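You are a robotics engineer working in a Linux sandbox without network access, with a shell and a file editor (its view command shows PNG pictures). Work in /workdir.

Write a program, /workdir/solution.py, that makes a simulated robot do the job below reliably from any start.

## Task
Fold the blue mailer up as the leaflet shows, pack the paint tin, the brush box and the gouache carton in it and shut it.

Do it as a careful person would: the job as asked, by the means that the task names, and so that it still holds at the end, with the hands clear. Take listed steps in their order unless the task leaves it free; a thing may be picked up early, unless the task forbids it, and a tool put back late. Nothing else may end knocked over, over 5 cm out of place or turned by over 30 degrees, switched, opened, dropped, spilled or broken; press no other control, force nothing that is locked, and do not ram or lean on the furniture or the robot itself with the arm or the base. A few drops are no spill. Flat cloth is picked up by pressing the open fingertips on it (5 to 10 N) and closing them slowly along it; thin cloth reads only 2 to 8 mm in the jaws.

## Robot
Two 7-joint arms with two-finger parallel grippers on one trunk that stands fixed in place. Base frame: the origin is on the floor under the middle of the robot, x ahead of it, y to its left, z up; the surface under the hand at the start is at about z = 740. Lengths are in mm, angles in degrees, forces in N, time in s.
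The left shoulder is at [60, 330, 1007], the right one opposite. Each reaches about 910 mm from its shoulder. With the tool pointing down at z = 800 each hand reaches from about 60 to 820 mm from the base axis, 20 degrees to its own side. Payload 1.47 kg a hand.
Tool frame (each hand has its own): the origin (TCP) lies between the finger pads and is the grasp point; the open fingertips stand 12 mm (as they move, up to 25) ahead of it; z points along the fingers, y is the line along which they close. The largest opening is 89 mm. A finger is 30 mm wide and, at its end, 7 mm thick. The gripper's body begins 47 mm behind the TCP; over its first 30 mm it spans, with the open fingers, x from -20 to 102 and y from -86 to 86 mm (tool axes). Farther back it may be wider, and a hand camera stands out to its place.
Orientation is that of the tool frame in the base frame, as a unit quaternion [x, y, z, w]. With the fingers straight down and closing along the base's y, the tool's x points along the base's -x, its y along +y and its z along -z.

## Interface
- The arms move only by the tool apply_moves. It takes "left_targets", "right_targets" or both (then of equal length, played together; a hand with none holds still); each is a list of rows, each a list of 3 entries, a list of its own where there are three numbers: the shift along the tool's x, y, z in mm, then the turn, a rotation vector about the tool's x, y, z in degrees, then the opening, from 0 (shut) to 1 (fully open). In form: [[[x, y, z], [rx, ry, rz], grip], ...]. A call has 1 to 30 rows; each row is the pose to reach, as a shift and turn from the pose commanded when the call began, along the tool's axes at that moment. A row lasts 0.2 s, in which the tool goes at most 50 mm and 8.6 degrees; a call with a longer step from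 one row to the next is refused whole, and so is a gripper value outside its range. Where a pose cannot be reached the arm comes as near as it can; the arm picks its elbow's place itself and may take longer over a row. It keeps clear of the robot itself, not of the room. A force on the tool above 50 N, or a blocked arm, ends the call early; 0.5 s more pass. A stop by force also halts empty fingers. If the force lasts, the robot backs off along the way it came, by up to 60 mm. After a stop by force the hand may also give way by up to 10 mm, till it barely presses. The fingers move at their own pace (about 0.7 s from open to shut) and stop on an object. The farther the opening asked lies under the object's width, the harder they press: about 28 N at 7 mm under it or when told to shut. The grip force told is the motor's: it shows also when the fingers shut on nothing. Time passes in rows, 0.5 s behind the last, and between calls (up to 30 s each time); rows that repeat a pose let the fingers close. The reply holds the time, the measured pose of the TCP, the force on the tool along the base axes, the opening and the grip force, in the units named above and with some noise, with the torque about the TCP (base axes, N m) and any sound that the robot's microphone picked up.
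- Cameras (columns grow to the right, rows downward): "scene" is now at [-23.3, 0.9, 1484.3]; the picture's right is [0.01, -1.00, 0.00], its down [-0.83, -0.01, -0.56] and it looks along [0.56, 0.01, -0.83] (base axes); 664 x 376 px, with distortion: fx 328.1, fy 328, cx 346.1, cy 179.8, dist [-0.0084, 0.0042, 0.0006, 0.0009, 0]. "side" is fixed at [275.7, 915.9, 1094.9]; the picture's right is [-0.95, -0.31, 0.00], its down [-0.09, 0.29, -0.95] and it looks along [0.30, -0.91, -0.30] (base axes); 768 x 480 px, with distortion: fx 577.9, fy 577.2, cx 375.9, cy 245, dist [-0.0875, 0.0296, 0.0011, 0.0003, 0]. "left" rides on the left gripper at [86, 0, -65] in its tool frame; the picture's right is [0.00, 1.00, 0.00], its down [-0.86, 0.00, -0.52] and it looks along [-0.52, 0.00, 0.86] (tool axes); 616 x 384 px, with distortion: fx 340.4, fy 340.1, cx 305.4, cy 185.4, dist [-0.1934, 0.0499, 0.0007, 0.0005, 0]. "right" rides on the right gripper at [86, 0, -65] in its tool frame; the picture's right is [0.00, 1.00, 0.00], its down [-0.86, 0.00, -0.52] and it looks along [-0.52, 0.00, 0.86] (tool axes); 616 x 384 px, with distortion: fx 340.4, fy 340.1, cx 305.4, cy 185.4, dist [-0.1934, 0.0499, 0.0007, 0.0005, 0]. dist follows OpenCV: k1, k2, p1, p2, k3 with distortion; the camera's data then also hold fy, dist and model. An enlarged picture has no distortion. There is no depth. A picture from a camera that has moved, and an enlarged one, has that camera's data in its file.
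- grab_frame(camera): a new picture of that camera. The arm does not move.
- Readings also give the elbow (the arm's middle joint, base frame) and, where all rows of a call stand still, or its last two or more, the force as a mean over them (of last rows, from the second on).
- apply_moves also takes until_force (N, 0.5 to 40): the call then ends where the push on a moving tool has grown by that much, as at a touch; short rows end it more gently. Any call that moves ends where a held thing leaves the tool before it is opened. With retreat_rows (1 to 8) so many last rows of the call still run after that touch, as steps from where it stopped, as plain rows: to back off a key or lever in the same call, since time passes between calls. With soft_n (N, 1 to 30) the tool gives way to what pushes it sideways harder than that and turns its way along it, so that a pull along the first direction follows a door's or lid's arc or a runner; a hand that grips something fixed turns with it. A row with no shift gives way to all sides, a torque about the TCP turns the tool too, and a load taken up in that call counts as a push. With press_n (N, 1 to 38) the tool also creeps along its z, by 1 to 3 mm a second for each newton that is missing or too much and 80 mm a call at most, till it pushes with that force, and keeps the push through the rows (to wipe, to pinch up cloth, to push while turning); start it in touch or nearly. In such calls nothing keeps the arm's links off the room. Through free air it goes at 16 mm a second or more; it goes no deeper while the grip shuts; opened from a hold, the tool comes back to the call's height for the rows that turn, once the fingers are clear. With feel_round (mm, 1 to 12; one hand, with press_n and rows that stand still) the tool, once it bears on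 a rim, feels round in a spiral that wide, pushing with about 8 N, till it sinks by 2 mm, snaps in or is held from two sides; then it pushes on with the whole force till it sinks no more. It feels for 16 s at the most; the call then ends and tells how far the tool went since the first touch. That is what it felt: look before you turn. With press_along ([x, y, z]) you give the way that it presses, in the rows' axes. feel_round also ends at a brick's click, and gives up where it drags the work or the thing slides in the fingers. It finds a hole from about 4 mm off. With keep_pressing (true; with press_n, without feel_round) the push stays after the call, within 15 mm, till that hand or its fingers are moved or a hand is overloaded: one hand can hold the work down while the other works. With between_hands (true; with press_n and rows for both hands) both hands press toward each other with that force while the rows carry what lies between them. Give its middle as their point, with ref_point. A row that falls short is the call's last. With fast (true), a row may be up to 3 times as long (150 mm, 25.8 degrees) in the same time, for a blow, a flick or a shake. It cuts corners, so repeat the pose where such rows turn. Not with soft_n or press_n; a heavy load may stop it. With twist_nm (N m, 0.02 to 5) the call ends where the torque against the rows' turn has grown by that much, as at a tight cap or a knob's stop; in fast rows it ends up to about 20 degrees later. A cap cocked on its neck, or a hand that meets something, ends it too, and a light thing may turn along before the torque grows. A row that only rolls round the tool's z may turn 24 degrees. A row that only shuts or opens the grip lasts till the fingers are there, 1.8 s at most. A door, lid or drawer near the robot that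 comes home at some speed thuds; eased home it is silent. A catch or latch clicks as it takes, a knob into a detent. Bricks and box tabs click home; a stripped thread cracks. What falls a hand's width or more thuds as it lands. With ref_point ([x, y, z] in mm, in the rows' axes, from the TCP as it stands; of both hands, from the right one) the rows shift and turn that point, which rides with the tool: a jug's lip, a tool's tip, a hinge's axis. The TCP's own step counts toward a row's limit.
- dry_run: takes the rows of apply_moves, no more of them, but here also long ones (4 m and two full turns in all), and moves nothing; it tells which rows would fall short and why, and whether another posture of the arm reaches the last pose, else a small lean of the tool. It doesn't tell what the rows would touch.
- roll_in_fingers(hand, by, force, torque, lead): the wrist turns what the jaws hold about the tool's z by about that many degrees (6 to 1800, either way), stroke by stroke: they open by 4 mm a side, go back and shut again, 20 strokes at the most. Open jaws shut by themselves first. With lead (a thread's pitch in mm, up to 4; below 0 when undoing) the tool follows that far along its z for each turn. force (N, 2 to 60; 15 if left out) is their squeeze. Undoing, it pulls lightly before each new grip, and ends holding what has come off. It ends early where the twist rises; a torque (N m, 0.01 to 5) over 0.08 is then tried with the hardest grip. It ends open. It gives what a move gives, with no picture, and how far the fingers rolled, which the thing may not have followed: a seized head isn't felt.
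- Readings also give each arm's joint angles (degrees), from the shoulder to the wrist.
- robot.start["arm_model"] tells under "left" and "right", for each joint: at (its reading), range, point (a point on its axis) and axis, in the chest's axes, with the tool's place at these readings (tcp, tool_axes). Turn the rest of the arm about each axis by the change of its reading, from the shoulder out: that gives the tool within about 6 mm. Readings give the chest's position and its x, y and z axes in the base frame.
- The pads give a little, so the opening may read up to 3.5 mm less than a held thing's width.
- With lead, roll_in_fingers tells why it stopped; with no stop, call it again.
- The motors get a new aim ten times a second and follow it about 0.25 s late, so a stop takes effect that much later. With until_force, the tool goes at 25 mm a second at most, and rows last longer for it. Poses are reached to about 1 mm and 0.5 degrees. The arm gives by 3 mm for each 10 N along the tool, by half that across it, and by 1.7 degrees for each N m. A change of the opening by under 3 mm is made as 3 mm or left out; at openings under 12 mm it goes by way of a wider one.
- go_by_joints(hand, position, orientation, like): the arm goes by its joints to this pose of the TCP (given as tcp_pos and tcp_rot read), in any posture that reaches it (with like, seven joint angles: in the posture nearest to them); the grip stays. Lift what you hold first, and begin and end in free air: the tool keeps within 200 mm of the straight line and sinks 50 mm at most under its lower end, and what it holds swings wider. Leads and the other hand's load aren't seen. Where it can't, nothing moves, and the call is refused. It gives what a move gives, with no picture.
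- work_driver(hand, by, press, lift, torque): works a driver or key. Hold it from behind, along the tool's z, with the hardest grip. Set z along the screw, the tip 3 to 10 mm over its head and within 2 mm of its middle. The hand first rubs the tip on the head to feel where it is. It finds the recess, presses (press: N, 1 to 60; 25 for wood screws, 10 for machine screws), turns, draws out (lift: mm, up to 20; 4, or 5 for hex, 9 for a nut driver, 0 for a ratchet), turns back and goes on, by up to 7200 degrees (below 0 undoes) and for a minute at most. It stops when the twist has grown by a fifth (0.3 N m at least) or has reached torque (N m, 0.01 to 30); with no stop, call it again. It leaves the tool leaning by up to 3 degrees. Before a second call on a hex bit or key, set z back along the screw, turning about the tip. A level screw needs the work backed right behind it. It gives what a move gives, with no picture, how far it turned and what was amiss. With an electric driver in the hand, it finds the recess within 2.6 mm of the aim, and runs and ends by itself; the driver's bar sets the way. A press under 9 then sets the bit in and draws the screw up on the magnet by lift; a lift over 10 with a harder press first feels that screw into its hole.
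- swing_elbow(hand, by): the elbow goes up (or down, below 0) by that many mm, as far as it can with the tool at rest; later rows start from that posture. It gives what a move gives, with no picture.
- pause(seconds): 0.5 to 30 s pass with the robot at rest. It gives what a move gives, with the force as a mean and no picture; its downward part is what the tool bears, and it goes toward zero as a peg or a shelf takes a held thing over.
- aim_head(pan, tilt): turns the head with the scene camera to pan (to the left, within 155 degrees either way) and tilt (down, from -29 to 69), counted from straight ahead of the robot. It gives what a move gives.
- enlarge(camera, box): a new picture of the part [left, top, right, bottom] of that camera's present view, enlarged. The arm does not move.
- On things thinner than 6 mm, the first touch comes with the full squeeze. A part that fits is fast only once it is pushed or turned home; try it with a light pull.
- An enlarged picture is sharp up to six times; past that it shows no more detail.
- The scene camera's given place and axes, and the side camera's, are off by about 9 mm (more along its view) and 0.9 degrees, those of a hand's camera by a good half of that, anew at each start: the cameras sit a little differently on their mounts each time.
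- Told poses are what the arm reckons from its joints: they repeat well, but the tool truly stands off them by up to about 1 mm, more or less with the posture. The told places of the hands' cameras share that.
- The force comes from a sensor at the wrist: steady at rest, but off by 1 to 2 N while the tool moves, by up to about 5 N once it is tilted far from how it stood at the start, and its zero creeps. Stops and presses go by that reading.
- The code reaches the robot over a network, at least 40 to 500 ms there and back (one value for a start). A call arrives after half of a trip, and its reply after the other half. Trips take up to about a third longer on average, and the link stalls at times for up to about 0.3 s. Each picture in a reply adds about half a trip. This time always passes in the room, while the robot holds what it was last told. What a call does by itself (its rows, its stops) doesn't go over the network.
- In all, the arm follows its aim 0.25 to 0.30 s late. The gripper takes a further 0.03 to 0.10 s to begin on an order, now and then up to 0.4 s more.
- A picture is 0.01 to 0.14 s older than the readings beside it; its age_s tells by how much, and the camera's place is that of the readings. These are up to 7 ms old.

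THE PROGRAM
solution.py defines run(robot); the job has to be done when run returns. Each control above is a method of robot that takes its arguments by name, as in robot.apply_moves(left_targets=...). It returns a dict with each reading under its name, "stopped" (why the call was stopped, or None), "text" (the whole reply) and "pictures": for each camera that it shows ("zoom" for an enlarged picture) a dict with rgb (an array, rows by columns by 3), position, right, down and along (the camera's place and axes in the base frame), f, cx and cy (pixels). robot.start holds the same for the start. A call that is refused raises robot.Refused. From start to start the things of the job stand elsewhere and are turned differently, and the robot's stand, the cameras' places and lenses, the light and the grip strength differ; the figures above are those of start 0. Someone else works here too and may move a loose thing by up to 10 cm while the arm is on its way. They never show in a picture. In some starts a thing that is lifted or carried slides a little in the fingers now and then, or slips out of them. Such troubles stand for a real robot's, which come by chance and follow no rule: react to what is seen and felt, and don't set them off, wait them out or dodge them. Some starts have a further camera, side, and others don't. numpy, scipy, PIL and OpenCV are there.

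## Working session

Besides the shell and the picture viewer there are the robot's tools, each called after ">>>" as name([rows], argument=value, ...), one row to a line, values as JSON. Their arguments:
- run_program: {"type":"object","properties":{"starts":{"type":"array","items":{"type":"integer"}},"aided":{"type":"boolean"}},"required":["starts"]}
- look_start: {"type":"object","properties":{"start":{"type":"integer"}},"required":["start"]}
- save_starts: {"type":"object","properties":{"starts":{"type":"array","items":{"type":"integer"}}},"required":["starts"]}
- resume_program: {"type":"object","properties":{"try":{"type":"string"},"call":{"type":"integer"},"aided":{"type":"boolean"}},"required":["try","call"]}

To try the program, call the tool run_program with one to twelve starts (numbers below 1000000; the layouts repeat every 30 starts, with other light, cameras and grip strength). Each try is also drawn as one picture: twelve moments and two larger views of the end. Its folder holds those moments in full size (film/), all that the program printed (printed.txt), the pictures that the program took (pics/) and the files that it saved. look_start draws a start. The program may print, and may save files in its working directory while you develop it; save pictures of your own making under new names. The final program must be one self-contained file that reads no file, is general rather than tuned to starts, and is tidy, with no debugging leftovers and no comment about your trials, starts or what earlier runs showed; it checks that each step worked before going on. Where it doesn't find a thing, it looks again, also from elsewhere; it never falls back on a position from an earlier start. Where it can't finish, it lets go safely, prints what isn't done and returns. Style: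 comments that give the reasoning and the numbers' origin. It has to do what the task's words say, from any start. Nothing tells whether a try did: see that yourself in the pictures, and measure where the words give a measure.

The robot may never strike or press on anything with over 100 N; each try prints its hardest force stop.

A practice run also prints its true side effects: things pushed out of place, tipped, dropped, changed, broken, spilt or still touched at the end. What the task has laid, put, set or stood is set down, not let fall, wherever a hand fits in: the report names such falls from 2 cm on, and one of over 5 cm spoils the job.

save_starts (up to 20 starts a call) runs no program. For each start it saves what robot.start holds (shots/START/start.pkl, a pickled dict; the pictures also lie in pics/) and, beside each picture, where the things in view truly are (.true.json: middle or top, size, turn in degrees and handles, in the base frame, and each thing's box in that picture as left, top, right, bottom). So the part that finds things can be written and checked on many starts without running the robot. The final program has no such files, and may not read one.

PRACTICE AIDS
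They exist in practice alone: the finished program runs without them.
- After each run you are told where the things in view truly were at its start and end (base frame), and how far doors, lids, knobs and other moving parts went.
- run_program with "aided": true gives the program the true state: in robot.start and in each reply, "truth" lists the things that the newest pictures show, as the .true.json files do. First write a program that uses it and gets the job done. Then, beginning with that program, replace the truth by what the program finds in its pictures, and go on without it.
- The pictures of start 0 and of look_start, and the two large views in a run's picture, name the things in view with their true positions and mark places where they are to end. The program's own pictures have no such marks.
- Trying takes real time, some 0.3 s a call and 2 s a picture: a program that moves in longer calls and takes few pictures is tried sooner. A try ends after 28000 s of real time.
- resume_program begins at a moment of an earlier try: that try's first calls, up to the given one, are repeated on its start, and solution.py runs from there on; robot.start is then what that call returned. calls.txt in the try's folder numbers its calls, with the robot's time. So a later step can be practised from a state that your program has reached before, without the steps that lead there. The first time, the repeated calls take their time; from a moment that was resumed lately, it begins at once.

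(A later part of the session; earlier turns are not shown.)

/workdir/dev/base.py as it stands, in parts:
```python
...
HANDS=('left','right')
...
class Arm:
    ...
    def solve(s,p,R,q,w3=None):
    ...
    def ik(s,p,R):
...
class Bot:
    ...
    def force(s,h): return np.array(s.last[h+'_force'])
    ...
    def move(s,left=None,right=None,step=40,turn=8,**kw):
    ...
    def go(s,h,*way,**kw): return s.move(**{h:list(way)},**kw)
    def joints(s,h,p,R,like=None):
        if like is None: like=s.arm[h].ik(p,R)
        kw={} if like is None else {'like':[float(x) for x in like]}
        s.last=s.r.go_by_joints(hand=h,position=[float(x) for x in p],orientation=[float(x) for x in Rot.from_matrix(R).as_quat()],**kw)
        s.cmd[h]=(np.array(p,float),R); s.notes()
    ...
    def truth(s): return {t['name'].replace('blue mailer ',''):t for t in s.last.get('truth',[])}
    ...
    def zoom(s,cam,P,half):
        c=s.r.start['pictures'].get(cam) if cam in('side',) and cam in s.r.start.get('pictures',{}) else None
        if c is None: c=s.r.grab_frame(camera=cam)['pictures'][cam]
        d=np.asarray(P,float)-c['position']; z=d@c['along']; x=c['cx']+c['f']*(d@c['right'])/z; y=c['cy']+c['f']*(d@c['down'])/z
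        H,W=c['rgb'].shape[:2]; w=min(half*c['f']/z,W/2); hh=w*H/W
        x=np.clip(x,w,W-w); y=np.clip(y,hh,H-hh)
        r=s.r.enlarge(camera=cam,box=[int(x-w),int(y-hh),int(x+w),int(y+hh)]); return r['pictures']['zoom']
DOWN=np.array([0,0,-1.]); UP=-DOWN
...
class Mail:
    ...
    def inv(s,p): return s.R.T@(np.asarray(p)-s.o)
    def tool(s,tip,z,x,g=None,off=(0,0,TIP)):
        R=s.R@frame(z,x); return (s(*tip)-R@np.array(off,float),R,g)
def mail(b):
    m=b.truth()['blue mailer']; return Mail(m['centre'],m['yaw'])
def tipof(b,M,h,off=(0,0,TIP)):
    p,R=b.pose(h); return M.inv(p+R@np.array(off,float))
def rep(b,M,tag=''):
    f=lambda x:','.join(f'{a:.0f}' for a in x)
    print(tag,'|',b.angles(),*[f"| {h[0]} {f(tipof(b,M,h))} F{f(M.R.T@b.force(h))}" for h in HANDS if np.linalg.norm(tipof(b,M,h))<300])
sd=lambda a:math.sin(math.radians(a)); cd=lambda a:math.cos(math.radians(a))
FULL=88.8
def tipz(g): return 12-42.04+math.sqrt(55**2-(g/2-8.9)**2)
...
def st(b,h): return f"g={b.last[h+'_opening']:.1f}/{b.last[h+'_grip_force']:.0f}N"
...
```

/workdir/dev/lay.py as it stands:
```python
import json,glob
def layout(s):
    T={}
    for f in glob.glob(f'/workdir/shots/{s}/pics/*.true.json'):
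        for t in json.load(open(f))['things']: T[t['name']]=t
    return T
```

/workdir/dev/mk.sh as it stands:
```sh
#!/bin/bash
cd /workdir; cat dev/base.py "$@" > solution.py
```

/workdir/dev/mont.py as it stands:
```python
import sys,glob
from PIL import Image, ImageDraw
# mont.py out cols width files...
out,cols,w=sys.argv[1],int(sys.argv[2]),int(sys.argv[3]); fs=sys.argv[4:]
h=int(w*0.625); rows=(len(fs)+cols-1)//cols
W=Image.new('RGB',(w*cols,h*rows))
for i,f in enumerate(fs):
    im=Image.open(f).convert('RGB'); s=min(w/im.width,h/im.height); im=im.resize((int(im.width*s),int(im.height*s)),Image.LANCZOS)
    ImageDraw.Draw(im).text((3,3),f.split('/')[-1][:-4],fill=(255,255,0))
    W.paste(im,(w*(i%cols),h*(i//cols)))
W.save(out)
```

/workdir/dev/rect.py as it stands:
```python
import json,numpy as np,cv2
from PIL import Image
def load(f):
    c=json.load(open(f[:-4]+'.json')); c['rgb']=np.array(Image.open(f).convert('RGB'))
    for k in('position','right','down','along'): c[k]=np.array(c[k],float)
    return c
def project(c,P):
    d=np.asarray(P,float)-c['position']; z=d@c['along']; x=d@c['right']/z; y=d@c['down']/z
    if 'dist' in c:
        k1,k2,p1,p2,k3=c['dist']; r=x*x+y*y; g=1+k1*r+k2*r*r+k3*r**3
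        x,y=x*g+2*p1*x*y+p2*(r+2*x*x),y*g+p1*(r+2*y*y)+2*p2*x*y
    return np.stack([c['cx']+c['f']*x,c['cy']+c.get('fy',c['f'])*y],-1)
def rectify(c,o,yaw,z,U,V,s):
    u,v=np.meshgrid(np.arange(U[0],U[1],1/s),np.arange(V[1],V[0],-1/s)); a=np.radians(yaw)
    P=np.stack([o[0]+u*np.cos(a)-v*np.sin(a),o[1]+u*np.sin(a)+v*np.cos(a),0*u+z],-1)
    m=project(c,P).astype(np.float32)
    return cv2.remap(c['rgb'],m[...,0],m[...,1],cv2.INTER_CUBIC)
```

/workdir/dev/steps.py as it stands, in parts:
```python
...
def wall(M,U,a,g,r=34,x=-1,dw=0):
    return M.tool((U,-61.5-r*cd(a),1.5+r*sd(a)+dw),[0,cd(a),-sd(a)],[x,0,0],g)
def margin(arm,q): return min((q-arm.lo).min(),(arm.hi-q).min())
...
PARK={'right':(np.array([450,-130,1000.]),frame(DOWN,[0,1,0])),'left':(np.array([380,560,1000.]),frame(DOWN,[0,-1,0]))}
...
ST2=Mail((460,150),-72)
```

View /workdir/view/leaf.png

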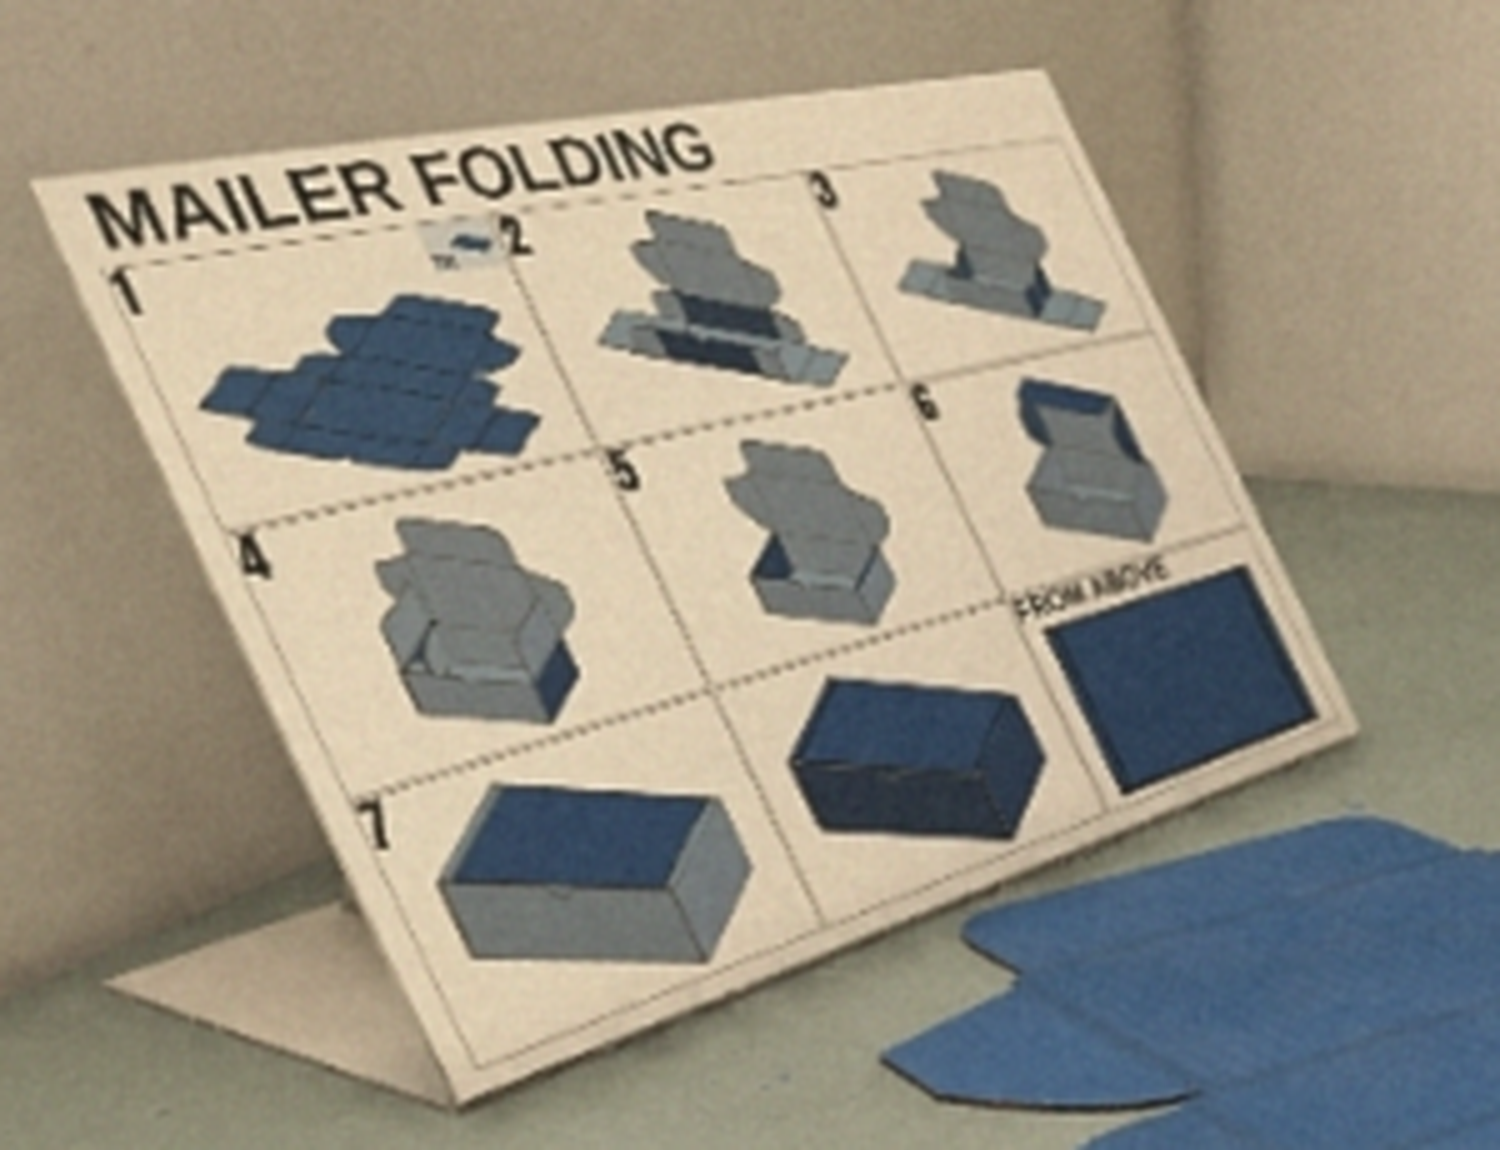

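View /workdir/runs/040_start0/film/11_246s.png

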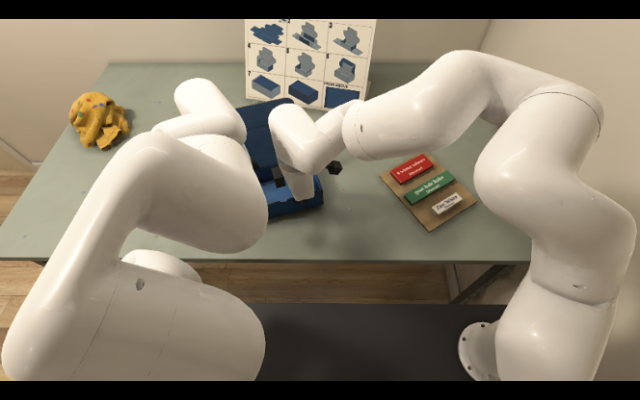

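```bash
cd /workdir; python3 -c "
import sys; sys.path.insert(0,'dev')
from lay import layout
T=layout(0)
for n,t in T.items():
    if 'mailer ' not in n: print(n,{k:v for k,v in t.items() if k not in('name','box')})
"
```

```text
blue mailer {'centre': [510.0, 226.0, 741.0], 'size': [206.0, 123.0, 3.0], 'yaw': -120.0, 'tilt': 0, 'foot_top_z': [740.0, 743.0]}
paint tin {'centre': [546.0, -226.0, 757.0], 'size': [125.0, 52.0, 16.0], 'yaw': -57.0, 'tilt': 0, 'foot_top_z': [749.0, 765.0]}
brush box {'centre': [480.0, -268.0, 757.0], 'size': [160.0, 36.0, 16.0], 'yaw': -57.0, 'tilt': 0, 'foot_top_z': [749.0, 765.0]}
gouache carton {'centre': [424.0, -304.0, 757.0], 'size': [90.0, 26.0, 17.0], 'yaw': -57.0, 'tilt': 0, 'foot_top_z': [749.0, 766.0]}
goods board {'centre': [487.0, -264.0, 744.0], 'size': [180.0, 220.0, 9.0], 'yaw': -57.0, 'tilt': 0, 'foot_top_z': [740.0, 749.0]}
```

```bash
cd /workdir; cat >> dev/steps.py <<'E'
def lidpt(s,lam,n=0): return np.array([0,61.5+s*cd(lam)-n*sd(lam),70+s*sd(lam)+n*cd(lam)])
def fly(b,h,P):
    b.joints(h,P[0],P[1])
def best(b,h,f):
    """the flip of the hand with more room in the joints"""
    o=[]
    for x in (1,-1):
        qs=[b.arm[h].ik(*P[:2]) for P in f(x)]
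        o.append((-999 if any(q is None for q in qs) else min(margin(b.arm[h],q)-abs(q[2])/2 for q in qs),x))
    return max(o)[1]
def lidback(b,h,M,U):
    P=lambda lam,x,s=150: M.tool(lidpt(s,lam)+[U,-15,0],DOWN,[0,x,0],0)
    x=best(b,h,lambda x:[P(100,x),P(0,x)])
    fly(b,h,P(100,x,200)); b.go(h,P(100,x),*[P(l,x) for l in range(90,-6,-10)],step=25); b.last=b.r.pause(seconds=3); rep(b,M,'lid back')
    b.go(h,*[P(l,x) for l in range(10,71,20)],P(80,x,200)); rep(b,M,'lid free')
GOODS={'brush box':(160,36,16),'gouache carton':(90,26,17),'paint tin':(125,52,16)}
def where(b,M,name):
    t=b.truth().get(name)
    return None if t is None else (M.inv(t['centre']),round((t['yaw']-np.degrees(np.arctan2(M.u[1],M.u[0]))+90)%180-90),t['tilt'])
def pack(b,M,name,t,v0,floor,h='right',bite=9):
    L,W,H=GOODS[name]; G=Mail(t['centre'],t['yaw']); top=t['foot_top_z'][1]-740
    A=lambda N,v,w,x,g: N.tool((0,v,w),DOWN,[x,0,0],g/FULL,off=(0,0,tipz(W)))
    x=best(b,h,lambda x:[A(M,0,20,x,0)]); xg=x if G.u@M.u>0 else -x
    fly(b,h,A(G,0,top+110,xg,0)); b.go(h,A(G,0,top+30,xg,W+24),A(G,0,top-bite,xg,W+24),S,S,step=25); f0=b.force(h)
    b.go(h,(None,None,(W-5)/FULL)); b.go(h,A(G,0,110,xg,W-5),S,S,S,S,step=25); print(name,st(b,h),b.force(h)-f0)
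    b.go(h,A(M,v0,110,x,W-5),A(M,v0,floor+H-bite+28,x,W-5),S,step=30); rep(b,M,'over')
    b.go(h,A(M,v0,floor+H-bite-3,x,W-5),step=4,until_force=1.5); rep(b,M,'down '+str(b.last['stopped'])[:30])
    b.go(h,(None,None,(W+5)/FULL),S,S); b.go(h,A(M,v0,120,x,W+5),step=20); rep(b,M,'out'); print(where(b,M,name))
def shove(b,M,h='right'):
    P=lambda v,w,x: M.tool((0,v,w),DOWN,[0,x,0],55/FULL,off=(0,0,tipz(55)))
    x=best(b,h,lambda x:[P(0,10,x)])
    fly(b,h,P(-38,140,x)); b.go(h,P(-38,90,x),P(-38,9,x),S,step=20); rep(b,M,'in')
    b.go(h,P(6,9,x),S,step=6); rep(b,M,'shoved'); b.go(h,P(0,9,x),P(0,130,x),step=25); print(where(b,M,'brush box'))
E
cat > dev/e10.py <<'E'
def run(robot):
    b=Bot(robot); b.grip['right']=0; M=ST2; rep(b,M,'start')
    import sys
    T={'paint tin':{'centre':[546.0,-226.0,757.0],'yaw':-57.0,'foot_top_z':[749.0,765.0]},'brush box':{'centre':[480.0,-268.0,757.0],'yaw':-57.0,'foot_top_z':[749.0,765.0]},'gouache carton':{'centre':[424.0,-304.0,757.0],'yaw':-57.0,'foot_top_z':[749.0,766.0]}}
    b.go('left',(b.cmd['left'][0]+UP*90,None)); b.joints('left',*PARK['left'])
    lidback(b,'left',M,-50); b.joints('left',*PARK['left'])
    b.go('right',(None,None,0.4)); b.go('right',wall(M,45,90,0.4,150,1)); M=mail(b)
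    pack(b,M,'brush box',T['brush box'],0,3); M=mail(b); shove(b,M); M=mail(b)
    pack(b,M,'gouache carton',T['gouache carton'],-2,3); M=mail(b)
    pack(b,M,'paint tin',T['paint tin'],4,20)
    b.joints('right',*PARK['right']); b.zoom('scene',M(0,30,40),220)
E
dev/mk.sh dev/steps.py dev/e10.py
```

```text
(no output)
```

>>> resume_program(try="040_start0", call=96, aided=true)

```text
start 0: the program ran to its end; ended at 353 s after 40 calls; force stops 0; side effects: none; picture: runs/041_start0/film.png
truly, at the start (base frame, mm): blue mailer middle [510.0, 226.0, 741.0], turned -120.0 degrees; paint tin middle [546.0, -226.0, 757.0], turned -57.0 degrees; blue mailer inside top [514.0, 224.0, 743.0], turned -120.0 degrees; brush box middle [480.0, -268.0, 757.0], turned -57.0 degrees; gouache carton middle [424.0, -304.0, 757.0], turned -57.0 degrees; blue mailer right front ear middle [365.0, 163.0, 741.0], turned to -0.0 degrees (shut 90.0, open 0.0); blue mailer right outer wall middle [441.0, 107.0, 741.0], turned to 0.0 degrees (shut 90.0, open 0.0); blue mailer right wall top middle [422.0, 74.0, 741.0], turned to 0.0 degrees (shut 90.0, open 0.0); blue mailer front wall middle [427.0, 274.0, 741.0], turned to 0.0 degrees (shut 90.0, open 0.0); goods board middle [487.0, -264.0, 744.0], turned -57.0 degrees; blue mailer right inner wall middle [404.0, 42.0, 741.0], turned to 0.0 degrees (shut 90.0, open 0.0); blue mailer right back ear middle [529.0, 69.0, 741.0], turned to 0.0 degrees (shut 90.0, open 0.0); blue mailer back wall middle [594.0, 178.0, 741.0], turned to -0.0 degrees (shut 90.0, open 0.0); blue mailer left front ear middle [492.0, 384.0, 741.0], turned to -0.0 degrees (shut 90.0, open 0.0); blue mailer left outer wall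 middle [579.0, 346.0, 741.0], turned to 0.0 degrees (shut 90.0, open 0.0); blue mailer right lid wing middle [617.0, 29.0, 741.0], turned to 0.0 degrees (shut 90.0, open 0.0)
truly, at the end (base frame, mm): blue mailer middle [461.0, 151.0, 741.0], turned -72.0 degrees; paint tin middle [464.0, 153.0, 768.0], turned -72.0 degrees; blue mailer inside top [465.0, 152.0, 743.0], turned -72.0 degrees; brush box middle [500.0, 163.0, 751.0], turned -72.0 degrees; gouache carton middle [459.0, 150.0, 751.0], turned -72.0 degrees; blue mailer right wall top middle [492.0, 56.0, 811.0], turned to 82.7 degrees (shut 90.0, open 0.0); blue mailer right front ear middle [460.0, 45.0, 775.0], turned to 89.5 degrees (shut 90.0, open 0.0); goods board middle [487.0, -264.0, 744.0], turned -57.0 degrees; blue mailer right outer wall middle [493.0, 53.0, 776.0], turned to 89.6 degrees (shut 90.0, open 0.0); blue mailer right inner wall middle [491.0, 59.0, 777.0], turned to 96.6 degrees (shut 90.0, open 0.0); blue mailer right lid wing middle [603.0, 73.0, 847.0], turned to -1.4 degrees (shut 90.0, open 0.0); blue mailer right back ear middle [525.0, 66.0, 775.0], turned to 89.5 degrees (shut 90.0, open 0.0); blue mailer left lid wing middle [530.0, 297.0, 847.0], turned to 0.4 degrees (shut 90.0, open 0.0); blue mailer front wall middle [403.0, 132.0, 776.0], turned to 89.3 degrees (shut 90.0, open 0.0); blue mailer lid middle [566.0, 185.0, 847.0], turned to -51.4 degrees (shut 90.0, open 0.0); blue mailer left wall top middle [431.0, 246.0, 811.0], turned to 82.3 degrees (shut 90.0, open 0.0)
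truly, parts that move: blue mailer right front ear turns from 90 (shut) to 0 (open) degrees: -0 at the start, -0 to 89.5 on the way, 89.5 at the end; blue mailer right outer wall turns from 90 (shut) to 0 (open) degrees: 0 at the start, 0 to 89.6 on the way, 89.6 at the end; blue mailer right wall top turns from 90 (shut) to 0 (open) degrees: 0 at the start, 0 to 82.7 on the way, 82.7 at the end; blue mailer front wall turns from 90 (shut) to 0 (open) degrees: 0 at the start, 0 to 89.5 on the way, 89.3 at the end; blue mailer right inner wall turns from 90 (shut) to 0 (open) degrees: 0 at the start, 0 to 96.7 on the way, 96.6 at the end; blue mailer right back ear turns from 90 (shut) to 0 (open) degrees: 0 at the start, 0 to 89.5 on the way, 89.5 at the end; blue mailer back wall turns from 90 (shut) to 0 (open) degrees: -0 at the start, -0 to 89.3 on the way, 89 at the end; blue mailer left front ear turns from 90 (shut) to 0 (open) degrees: -0 at the start, -0 to 142.3 on the way, 89.5 at the end
start | FW=90 LBE=90 LFE=90 LIW=97 LOW=90 LWT=82 RFE=90 RIW=97 ROW=90 RWT=83 | [460, 150, 743] -72 t1 | l -99,-15,106 F1,0,1 | r 46,-61,47 F-0,-0,-1
lid back | BW=87 FW=89 L=-87 LFE=90 RBE=90 RFE=90 RIW=97 ROW=90 RWT=83 TF=-1 | [460, 150, 743] -72 t1 | l -50,196,71 F0,1,2 | r 46,-61,48 F-0,-0,0
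lid free | BW=89 FW=89 LFE=90 LIW=97 LOW=90 LWT=82 RBE=90 RFE=90 RIW=97 ROW=90 RWT=83 | [460, 151, 743] -72 t1 | l -50,81,267 F-0,0,1 | r 46,-61,48 F0,-0,-1
brush box g=35.6/16N [ 0.4  0.  -0.6]
over | BW=89 FW=89 LFE=90 LIW=97 LOW=90 LWT=82 RBE=90 RFE=90 RIW=97 ROW=90 RWT=83 | [460, 150, 741] -72 t0 | r 0,0,38 F0,-0,-1
down stopped in row 8 (right hand): | BW=89 FW=89 LBE=90 LFE=90 LIW=97 LOW=90 RBE=90 RFE=90 RIW=97 ROW=90 RWT=83 | [460, 150, 741] -72 t0 | r -0,1,10 F0,-0,-0
out | BW=89 FW=89 L=-51 LFE=90 LIW=97 LOW=90 LWT=82 RFE=90 RIW=97 ROW=90 RWT=83 | [460, 150, 741] -72 t0 | r -1,-1,120 F-0,-0,-1
(array([ 0.3,  1. , 11. ]), 0, 0)
in | BW=89 FW=89 LFE=90 LIW=97 LOW=90 LWT=82 RBE=90 RFE=90 RIW=97 ROW=90 RWT=83 | [460, 150, 741] -72 t0 | r -0,-38,7 F-0,0,-1
shoved | BW=89 FW=89 LBE=90 LFE=90 LIW=97 LOW=90 RBE=90 RFE=90 RIW=97 ROW=90 RWT=83 | [462, 151, 744] -72 t3 | r 0,6,7 F0,-1,-1
(array([ 0. , 38.9, 11. ]), 0, 0)
gouache carton g=25.9/16N [ 0.   0.2 -0.2]
over | BW=89 FW=89 LBE=90 LFE=90 LIW=97 LOW=90 LWT=82 RFE=90 RIW=97 ROW=90 RWT=83 | [461, 151, 741] -72 t0 | r -1,-1,40 F0,-0,-1
down stopped in row 8 (right hand): | BW=89 FW=89 LBE=90 LFE=90 LIW=97 LOW=90 LWT=82 RFE=90 RIW=97 ROW=90 RWT=83 | [461, 151, 741] -72 t0 | r -1,-2,15 F0,0,-0
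out | BW=89 FW=89 L=-51 LFE=90 LIW=97 LOW=90 LWT=82 RFE=90 RIW=97 ROW=90 RWT=83 | [461, 151, 741] -72 t0 | r 1,-2,121 F0,-0,-1
(array([ 0.3, -2.2, 11. ]), 0, 0)
paint tin g=52.1/16N [ 0.3  0.1 -1.2]
over | BW=89 FW=89 L=-51 LBE=90 LIW=97 LOW=90 LWT=82 RBE=90 RIW=97 ROW=90 RWT=83 | [461, 151, 741] -72 t0 | r 0,4,53 F0,0,-2
down stopped in row 8 (right hand): | BW=89 FW=89 LBE=90 LFE=90 LIW=97 LOW=90 LWT=82 RBE=90 RIW=97 ROW=90 RWT=83 | [461, 151, 741] -72 t0 | r -1,4,25 F0,-0,-0
out | BW=89 FW=89 L=-51 LBE=90 LIW=97 LOW=90 LWT=82 RBE=90 RIW=97 ROW=90 RWT=83 | [461, 151, 741] -72 t0 | r 1,4,117 F0,-1,-1
(array([-1. ,  3.5, 28. ]), 0, 0)
```

```bash
cd /workdir; tail -1 runs/041_start0/calls.txt; cat >> dev/steps.py <<'E'
def both(b,way,**kw):
    """way: list of functions of the side (-1 left, +1 right)"""
    return b.move(left=[w(-1) if callable(w) else w for w in way],right=[w(1) if callable(w) else w for w in way],**kw)
def lidax(lam): return np.array([0,cd(lam),sd(lam)]),np.array([0,-sd(lam),cd(lam)])
def flap_pose(M,lam,a,u,g,r=33):
    l=lidax(lam+a)[0]
    return lambda sg: M.tool(lidpt(117,lam)+l*r+[sg*u,0,0],[-sg,0,0],l,g/FULL)
def wing_pose(M,lam,om,r,g,s=71):
    l,n=lidax(lam)
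    def f(sg):
        e=np.array([sg*cd(om),0,0])+n*sd(om)
        return M.tool(lidpt(s,lam)+[sg*91.7,0,0]+e*r,-e,l,g/FULL)
    return f
def anvil_pose(M,lam,u,g,c=0,s=71):
    l,n=lidax(lam)
    return lambda sg: M.tool(lidpt(s,lam,g/2-1.5-c)+[sg*u,0,0],[-sg,0,0],l,g/FULL,off=(0,0,tipz(g)))
G=lambda g:(None,None,g/FULL)
def allang(b):
    T=b.truth(); return ' '.join(f"{k}={T[n]['now']:.0f}" for k,n in (('L','lid'),('TF','tuck flap'),('LW','left lid wing'),('RW','right lid wing')) if n in T)
def rp(b,M,tag):
    f=lambda x:','.join(f'{a:.0f}' for a in x); m=b.truth().get('blue mailer')
    print(tag,'|',allang(b),(f(M.inv(m['centre']))+f" {m['yaw']:.0f} t{m['tilt']}" if m else ''),*[f"| {h[0]} {f(tipof(b,M,h))} F{f(M.R.T@b.force(h))} {st(b,h)}" for h in HANDS if np.linalg.norm(tipof(b,M,h))<350])
def flap(b,M,lam):
    for h,sg in (('left',-1),('right',1)): fly(b,h,flap_pose(M,lam,0,170,45)(sg)); print(b.last[h+'_joint angles'])
    both(b,[flap_pose(M,lam,0,120,45),flap_pose(M,lam,0,62,45),S],step=25); rp(b,M,'in')
    both(b,[G(0)]); rp(b,M,'pinch')
    both(b,[flap_pose(M,lam,a,62,0) for a in range(10,101,10)]+[S]*15,turn=5); rp(b,M,'flap')
    both(b,[flap_pose(M,lam,a,62,0) for a in range(90,59,-10)],turn=5); both(b,[G(35)]); both(b,[flap_pose(M,lam,60,175,35)]); rp(b,M,'free')
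def wings(b,M,lam):
    both(b,[wing_pose(M,lam,0,85,45),wing_pose(M,lam,0,25,45),S],step=25); both(b,[G(0)]); rp(b,M,'pinch')
    both(b,[wing_pose(M,lam,a,25,0) for a in range(10,91,10)]+[S]*10,turn=5); rp(b,M,'wings'); print(b.last['left_joint angles'],b.last['right_joint angles'])
    both(b,[wing_pose(M,lam,a,25,0) for a in range(80,49,-10)],turn=5); both(b,[G(30)]); both(b,[wing_pose(M,lam,50,85,30)]); rp(b,M,'free')
    both(b,[anvil_pose(M,lam,165,46,4),anvil_pose(M,lam,130,46,4)]); 
    both(b,[anvil_pose(M,lam,90,46,2)],step=8); rp(b,M,'sweep')
    both(b,[anvil_pose(M,lam,52,44,0),S],step=8); rp(b,M,'sweep')
    both(b,[anvil_pose(M,lam,52,g,0) for g in (40,36,32,28,24,20)]+[S]*3,step=8); rp(b,M,'squeezed')
    both(b,[anvil_pose(M,l,52,20,0) for l in np.linspace(lam,120,12)]+[S]*10,turn=5); rp(b,M,'raised')
    both(b,[anvil_pose(M,l,52,20,0) for l in (110,100,90)],turn=5); rp(b,M,'back')
    both(b,[anvil_pose(M,90,52,g,0) for g in (26,32,38,44)]+[anvil_pose(M,90,140,44,3)],step=15); rp(b,M,'free')
E
cat > dev/e11.py <<'E'
def run(robot):
    b=Bot(robot); M=Mail((461,151),-72)
    flap(b,M,38); wings(b,M,38)
    b.zoom('scene',M(0,30,100),220)
E
dev/mk.sh dev/steps.py dev/e11.py
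```

```text
136 352.7 s enlarge
```

>>> resume_program(try="041_start0", call=135, aided=true)

```text
start 0: the program ran to its end; ended at 409 s after 20 calls; force stops 0; side effects: kit mailer right dust is still touched; kit mailer left dust is still touched; picture: runs/042_start0/film.png
truly, at the start (base frame, mm): blue mailer middle [510.0, 226.0, 741.0], turned -120.0 degrees; paint tin middle [546.0, -226.0, 757.0], turned -57.0 degrees; blue mailer inside top [514.0, 224.0, 743.0], turned -120.0 degrees; brush box middle [480.0, -268.0, 757.0], turned -57.0 degrees; gouache carton middle [424.0, -304.0, 757.0], turned -57.0 degrees; blue mailer right front ear middle [365.0, 163.0, 741.0], turned to -0.0 degrees (shut 90.0, open 0.0); blue mailer right outer wall middle [441.0, 107.0, 741.0], turned to 0.0 degrees (shut 90.0, open 0.0); blue mailer right wall top middle [422.0, 74.0, 741.0], turned to 0.0 degrees (shut 90.0, open 0.0); blue mailer front wall middle [427.0, 274.0, 741.0], turned to 0.0 degrees (shut 90.0, open 0.0); goods board middle [487.0, -264.0, 744.0], turned -57.0 degrees; blue mailer right inner wall middle [404.0, 42.0, 741.0], turned to 0.0 degrees (shut 90.0, open 0.0); blue mailer right back ear middle [529.0, 69.0, 741.0], turned to 0.0 degrees (shut 90.0, open 0.0); blue mailer back wall middle [594.0, 178.0, 741.0], turned to -0.0 degrees (shut 90.0, open 0.0); blue mailer left front ear middle [492.0, 384.0, 741.0], turned to -0.0 degrees (shut 90.0, open 0.0); blue mailer left outer wall middle [579.0, 346.0, 741.0], turned to 0.0 degrees (shut 90.0, open 0.0); blue mailer right lid wing middle [617.0, 29.0, 741.0], turned to 0.0 degrees (shut 90.0, open 0.0)
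truly, at the end (base frame, mm): blue mailer middle [482.0, 170.0, 745.0], turned -66.0 degrees; paint tin middle [509.0, 189.0, 773.0], turned -66.0 degrees; blue mailer inside top [485.0, 172.0, 747.0], turned -66.0 degrees; brush box middle [519.0, 187.0, 756.0], turned -66.0 degrees; gouache carton middle [480.0, 169.0, 755.0], turned -66.0 degrees; blue mailer left lid wing middle [454.0, 256.0, 859.0], turned to 98.8 degrees (shut 90.0, open 0.0); blue mailer right lid wing middle [534.0, 83.0, 863.0], turned to 65.7 degrees (shut 90.0, open 0.0); blue mailer right wall top middle [520.0, 79.0, 815.0], turned to 96.2 degrees (shut 90.0, open 0.0); blue mailer left wall top middle [438.0, 261.0, 813.0], turned to 82.4 degrees (shut 90.0, open 0.0); blue mailer lid middle [512.0, 186.0, 871.0], turned to 23.2 degrees (shut 90.0, open 0.0); blue mailer right outer wall middle [523.0, 76.0, 781.0], turned to 89.5 degrees (shut 90.0, open 0.0); blue mailer right inner wall middle [520.0, 82.0, 781.0], turned to 83.1 degrees (shut 90.0, open 0.0); blue mailer left inner wall middle [441.0, 258.0, 780.0], turned to 96.9 degrees (shut 90.0, open 0.0); blue mailer left outer wall middle [438.0, 265.0, 779.0], turned to 89.6 degrees (shut 90.0, open 0.0); blue mailer left back ear middle [470.0, 276.0, 779.0], turned to 89.6 degrees (shut 90.0, open 0.0); blue mailer right back ear middle [552.0, 93.0, 781.0], turned to 89.5 degrees (shut 90.0, open 0.0)
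truly, parts that move: blue mailer right front ear turns from 90 (shut) to 0 (open) degrees: -0 at the start, -0 to 89.5 on the way, 89.5 at the end; blue mailer right outer wall turns from 90 (shut) to 0 (open) degrees: 0 at the start, 0 to 89.6 on the way, 89.5 at the end; blue mailer right wall top turns from 90 (shut) to 0 (open) degrees: 0 at the start, 0 to 96.2 on the way, 96.2 at the end; blue mailer front wall turns from 90 (shut) to 0 (open) degrees: 0 at the start, 0 to 89.5 on the way, 89.3 at the end; blue mailer right inner wall turns from 90 (shut) to 0 (open) degrees: 0 at the start, 0 to 96.6 on the way, 83.1 at the end; blue mailer right back ear turns from 90 (shut) to 0 (open) degrees: 0 at the start, 0 to 89.6 on the way, 89.5 at the end; blue mailer back wall turns from 90 (shut) to 0 (open) degrees: -0 at the start, -0 to 90.8 on the way, 90.2 at the end; blue mailer left front ear turns from 90 (shut) to 0 (open) degrees: -0 at the start, -0 to 89.6 on the way, 89.5 at the end
[-35.7, 39.1, 0.2, 105.7, 75.2, 99.9, -94.1]
[-3.5, 96.7, 82.0, 26.2, 5.1, 85.2, -47.4]
in | L=-51 TF=-1 LW=0 RW=-1 0,0,1 -72 t0 | l -62,179,163 F-0,2,-0 g=44.8/0N | r 62,179,163 F1,0,-1 g=45.6/0N
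pinch | L=-50 TF=-1 LW=0 RW=-1 0,0,1 -72 t0 | l -62,180,163 F-0,2,-0 g=3.2/25N | r 62,179,163 F1,0,-0 g=2.7/25N
flap | L=-52 TF=99 LW=0 RW=-1 -1,-3,2 -72 t0 | l -62,130,165 F0,3,2 g=3.2/25N | r 61,129,165 F1,1,1 g=3.2/25N
free | L=-51 TF=56 LW=0 RW=-1 0,-2,1 -72 t0 | l -175,149,175 F-1,2,-0 g=34.8/0N | r 174,148,175 F1,0,-1 g=34.8/0N
pinch | L=-52 LW=-0 RW=-0 0,-2,1 -72 t0 | l -116,117,114 F-0,2,-0 g=2.7/25N | r 116,116,115 F-0,0,0 g=2.7/25N
wings | L=-54 TF=56 LW=90 RW=90 -2,-3,1 -72 t0 | l -92,102,134 F-1,1,2 g=2.7/25N | r 91,101,134 F1,-1,0 g=3.2/25N
[-106.4, -11.8, 133.0, 130.1, 127.4, -23.2, -87.1] [80.3, 32.5, -41.1, 112.4, 11.0, 8.2, 21.9]
free | L=-52 LW=48 RW=48 -2,-3,1 -72 t0 | l -146,77,165 F0,1,0 g=30.0/0N | r 145,76,165 F1,1,-1 g=30.0/0N
   STOP stopped in row 4 (right hand): the arm was blocked; the commanded pose is now the measured one
   STOP stopped in row 2 (right hand): the arm was blocked; the commanded pose is now the measured one
sweep | L=-52 LW=48 RW=48 -2,-3,1 -72 t0 | l -146,85,155 F-1,1,-0 g=45.9/0N | r 144,85,157 F2,1,-2 g=45.9/0N
   STOP stopped in row 3 (right hand): the arm was blocked; the commanded pose is now the measured one
sweep | L=-52 LW=48 RW=48 -2,-3,1 -72 t0 | l -140,87,154 F-0,1,0 g=42.9/0N | r 140,86,154 F1,-0,-1 g=42.9/0N
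squeezed | L=-15 TF=55 LW=102 RW=63 -13,-14,41 -69 t39 | l -70,119,115 F-26,0,-0 g=81.3/19N | r 77,125,123 F27,3,5 g=42.4/27N
   OFF right 31 4 ["left joints allow a turn about the tool's z of: [60.0, -360.0]", "right joints allow a turn about the tool's z of: [350.0, -60.0]", 'stops so far: 3'] [-40.8, 104.9, 81.1, 104.7, -7.8, 39.1, -129.0]
```

```bash
cd /workdir; ls runs/042_start0/film; tail -22 runs/042_start0/calls.txt | tr '\n' ';'; python3 dev/mont.py view/m.png 2 640 $(ls runs/042_start0/film/* | tail -4)
```

```text
00_245s.png
01_259s.png
02_274s.png
03_289s.png
04_305s.png
05_325s.png
06_325s.png
07_344s.png
08_352s.png
09_371s.png
10_392s.png
11_409s.png
134 351.9 s go_by_joints;135 352.2 s grab_frame;136 354.8 s go_by_joints;137 357.9 s go_by_joints;138 359.8 s apply_moves;139 361.2 s apply_moves;140 369.4 s apply_moves;141 371.2 s apply_moves;142 373.6 s apply_moves;143 374.9 s apply_moves;144 377.1 s apply_moves;145 381.1 s apply_moves;146 382.5 s apply_moves;147 388.9 s apply_moves;148 391.6 s apply_moves;149 392.7 s apply_moves;150 394.0 s apply_moves;151 395.4 s apply_moves;152 396.4 s apply_moves;153 397.6 s apply_moves;154 402.4 s apply_moves;155 409.1 s apply_moves;
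```

View /workdir/view/m.png

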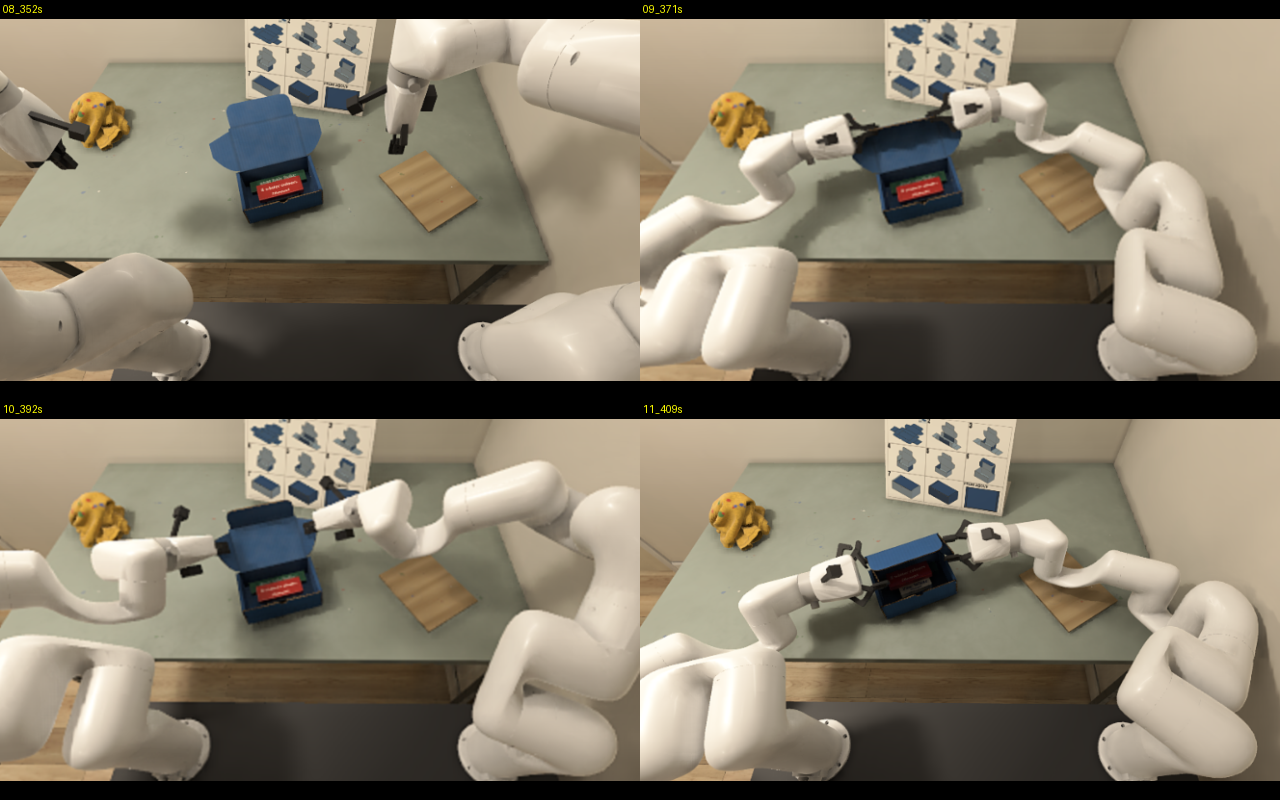

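```bash
cd /workdir; cat > dev/kin.py <<'E'
exec(open('/workdir/dev/base.py').read()); exec(open('/workdir/dev/steps.py').read())
ARMS={h:Arm(h) for h in HANDS}
def follow(h,poses,j3=0):
    a=ARMS[h]; p,R=poses[0][:2]; d=p-a.pt[0]; j1=np.degrees(np.arctan2(d[1],d[0]))*a.ax[0][2]
    q=None
    for seed in ([j1,0,j3,100,0,70,0],[j1,20,j3,100,80,80,0],[j1,20,j3,100,-80,80,0]):
        q=a.solve(p,R,seed,w3=0)
        if q is not None and q[5]>0: break
    if q is None: return None
    Q=[q]
    for P in poses[1:]:
        r=a.solve(P[0],P[1],q,w3=0)
        if r is None: return None
        r[6]=q[6]+(r[6]-q[6]+180)%360-180
        q=r; Q.append(q)
    return np.array(Q)
def summ(h,Q):
    if Q is None: return 'none'
    a=ARMS[h]; m=np.minimum(Q-a.lo,a.hi-Q).min(0)
    return f"j6>{Q[:,5].min():.0f} j4 {Q[:,3].min():.0f}..{Q[:,3].max():.0f} j5 {Q[:,4].min():.0f}..{Q[:,4].max():.0f} j7 {Q[:,6].min():.0f}..{Q[:,6].max():.0f}"
E
cat > dev/t2.py <<'E'
exec(open('/workdir/dev/kin.py').read())
for x in (380,460):
  for y,yaw in ((130,-90),(130,-105),(0,-90)):
    for lam in (15,38):
        M=Mail((x,y),yaw)
        W=[flap_pose(M,lam,0,170,45)]+[flap_pose(M,lam,a,62,0) for a in range(0,101,20)]+[flap_pose(M,lam,60,175,35)]+[wing_pose(M,lam,a,25,0) for a in list(range(0,91,15))+[70]]+[wing_pose(M,lam,50,85,30),anvil_pose(M,lam,165,46,4)]+[anvil_pose(M,l,52,20,0) for l in np.linspace(lam,120,5)]
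        print(x,y,yaw,lam,*[' | '+summ(h,follow(h,[w(sg) for w in W])) for h,sg in (('left',-1),('right',1))])
E
python3 dev/t2.py
```

```text
380 130 -90 15  | j6>26 j4 88..144 j5 -8..77 j7 -195..22  | j6>18 j4 99..138 j5 -16..112 j7 -195..55
380 130 -90 38  | j6>-22 j4 98..157 j5 62..107 j7 -199..-70  | j6>-89 j4 95..152 j5 -87..157 j7 -200..71
380 130 -105 15  | j6>27 j4 58..138 j5 -1..72 j7 -190..4  | j6>5 j4 119..150 j5 -19..135 j7 -203..72
380 130 -105 38  | j6>-11 j4 72..149 j5 59..93 j7 -194..-78  | none
380 0 -90 15  | j6>20 j4 100..143 j5 -15..91 j7 -196..42  | j6>20 j4 100..143 j5 -15..91 j7 -196..42
380 0 -90 38  | j6>-33 j4 110..157 j5 51..154 j7 -200..-17  | j6>-33 j4 110..157 j5 51..154 j7 -200..-17
460 130 -90 15  | j6>29 j4 63..128 j5 -7..80 j7 -188..18  | j6>24 j4 77..123 j5 -13..108 j7 -188..47
460 130 -90 38  | j6>-19 j4 76..142 j5 68..114 j7 -192..-81  | j6>-44 j4 81..131 j5 91..138 j7 -192..-86
460 130 -105 15  | none  | j6>11 j4 103..137 j5 -17..129 j7 -197..65
460 130 -105 38  | none  | none
460 0 -90 15  | j6>25 j4 78..128 j5 -12..91 j7 -189..35  | j6>25 j4 78..128 j5 -12..91 j7 -189..35
460 0 -90 38  | j6>-30 j4 90..142 j5 79..124 j7 -193..-78  | j6>-30 j4 90..142 j5 79..124 j7 -193..-78
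```

```bash
cd /workdir; cat > dev/t3.py <<'E'
import sys; sys.path.insert(0,'dev')
from rect import *
from lay import layout
ims=[]
for s in range(30):
    c=load(f'shots/{s}/pics/000_scene.png')
    # u = -y (right), v = x
    im=rectify(c,(0,0),-90,740,(-900,900),(100,1100),0.17)
    for y in (-600,-500): cv2.line(im,(int((900-y)*.17),0),(int((900-y)*.17),170),(255,0,0),1)
    for x in (300,700): cv2.line(im,(0,int((1100-x)*.17)),(306,int((1100-x)*.17)),(0,255,255),1)
    cv2.putText(im,str(s),(3,14),0,0.5,(255,255,0),1); ims.append(im[:170,:306])
Image.fromarray(np.vstack([np.hstack(ims[i:i+5]) for i in range(0,30,5)])).save('view/r.png')
E
python3 dev/t3.py
```

```text
(no output)
```

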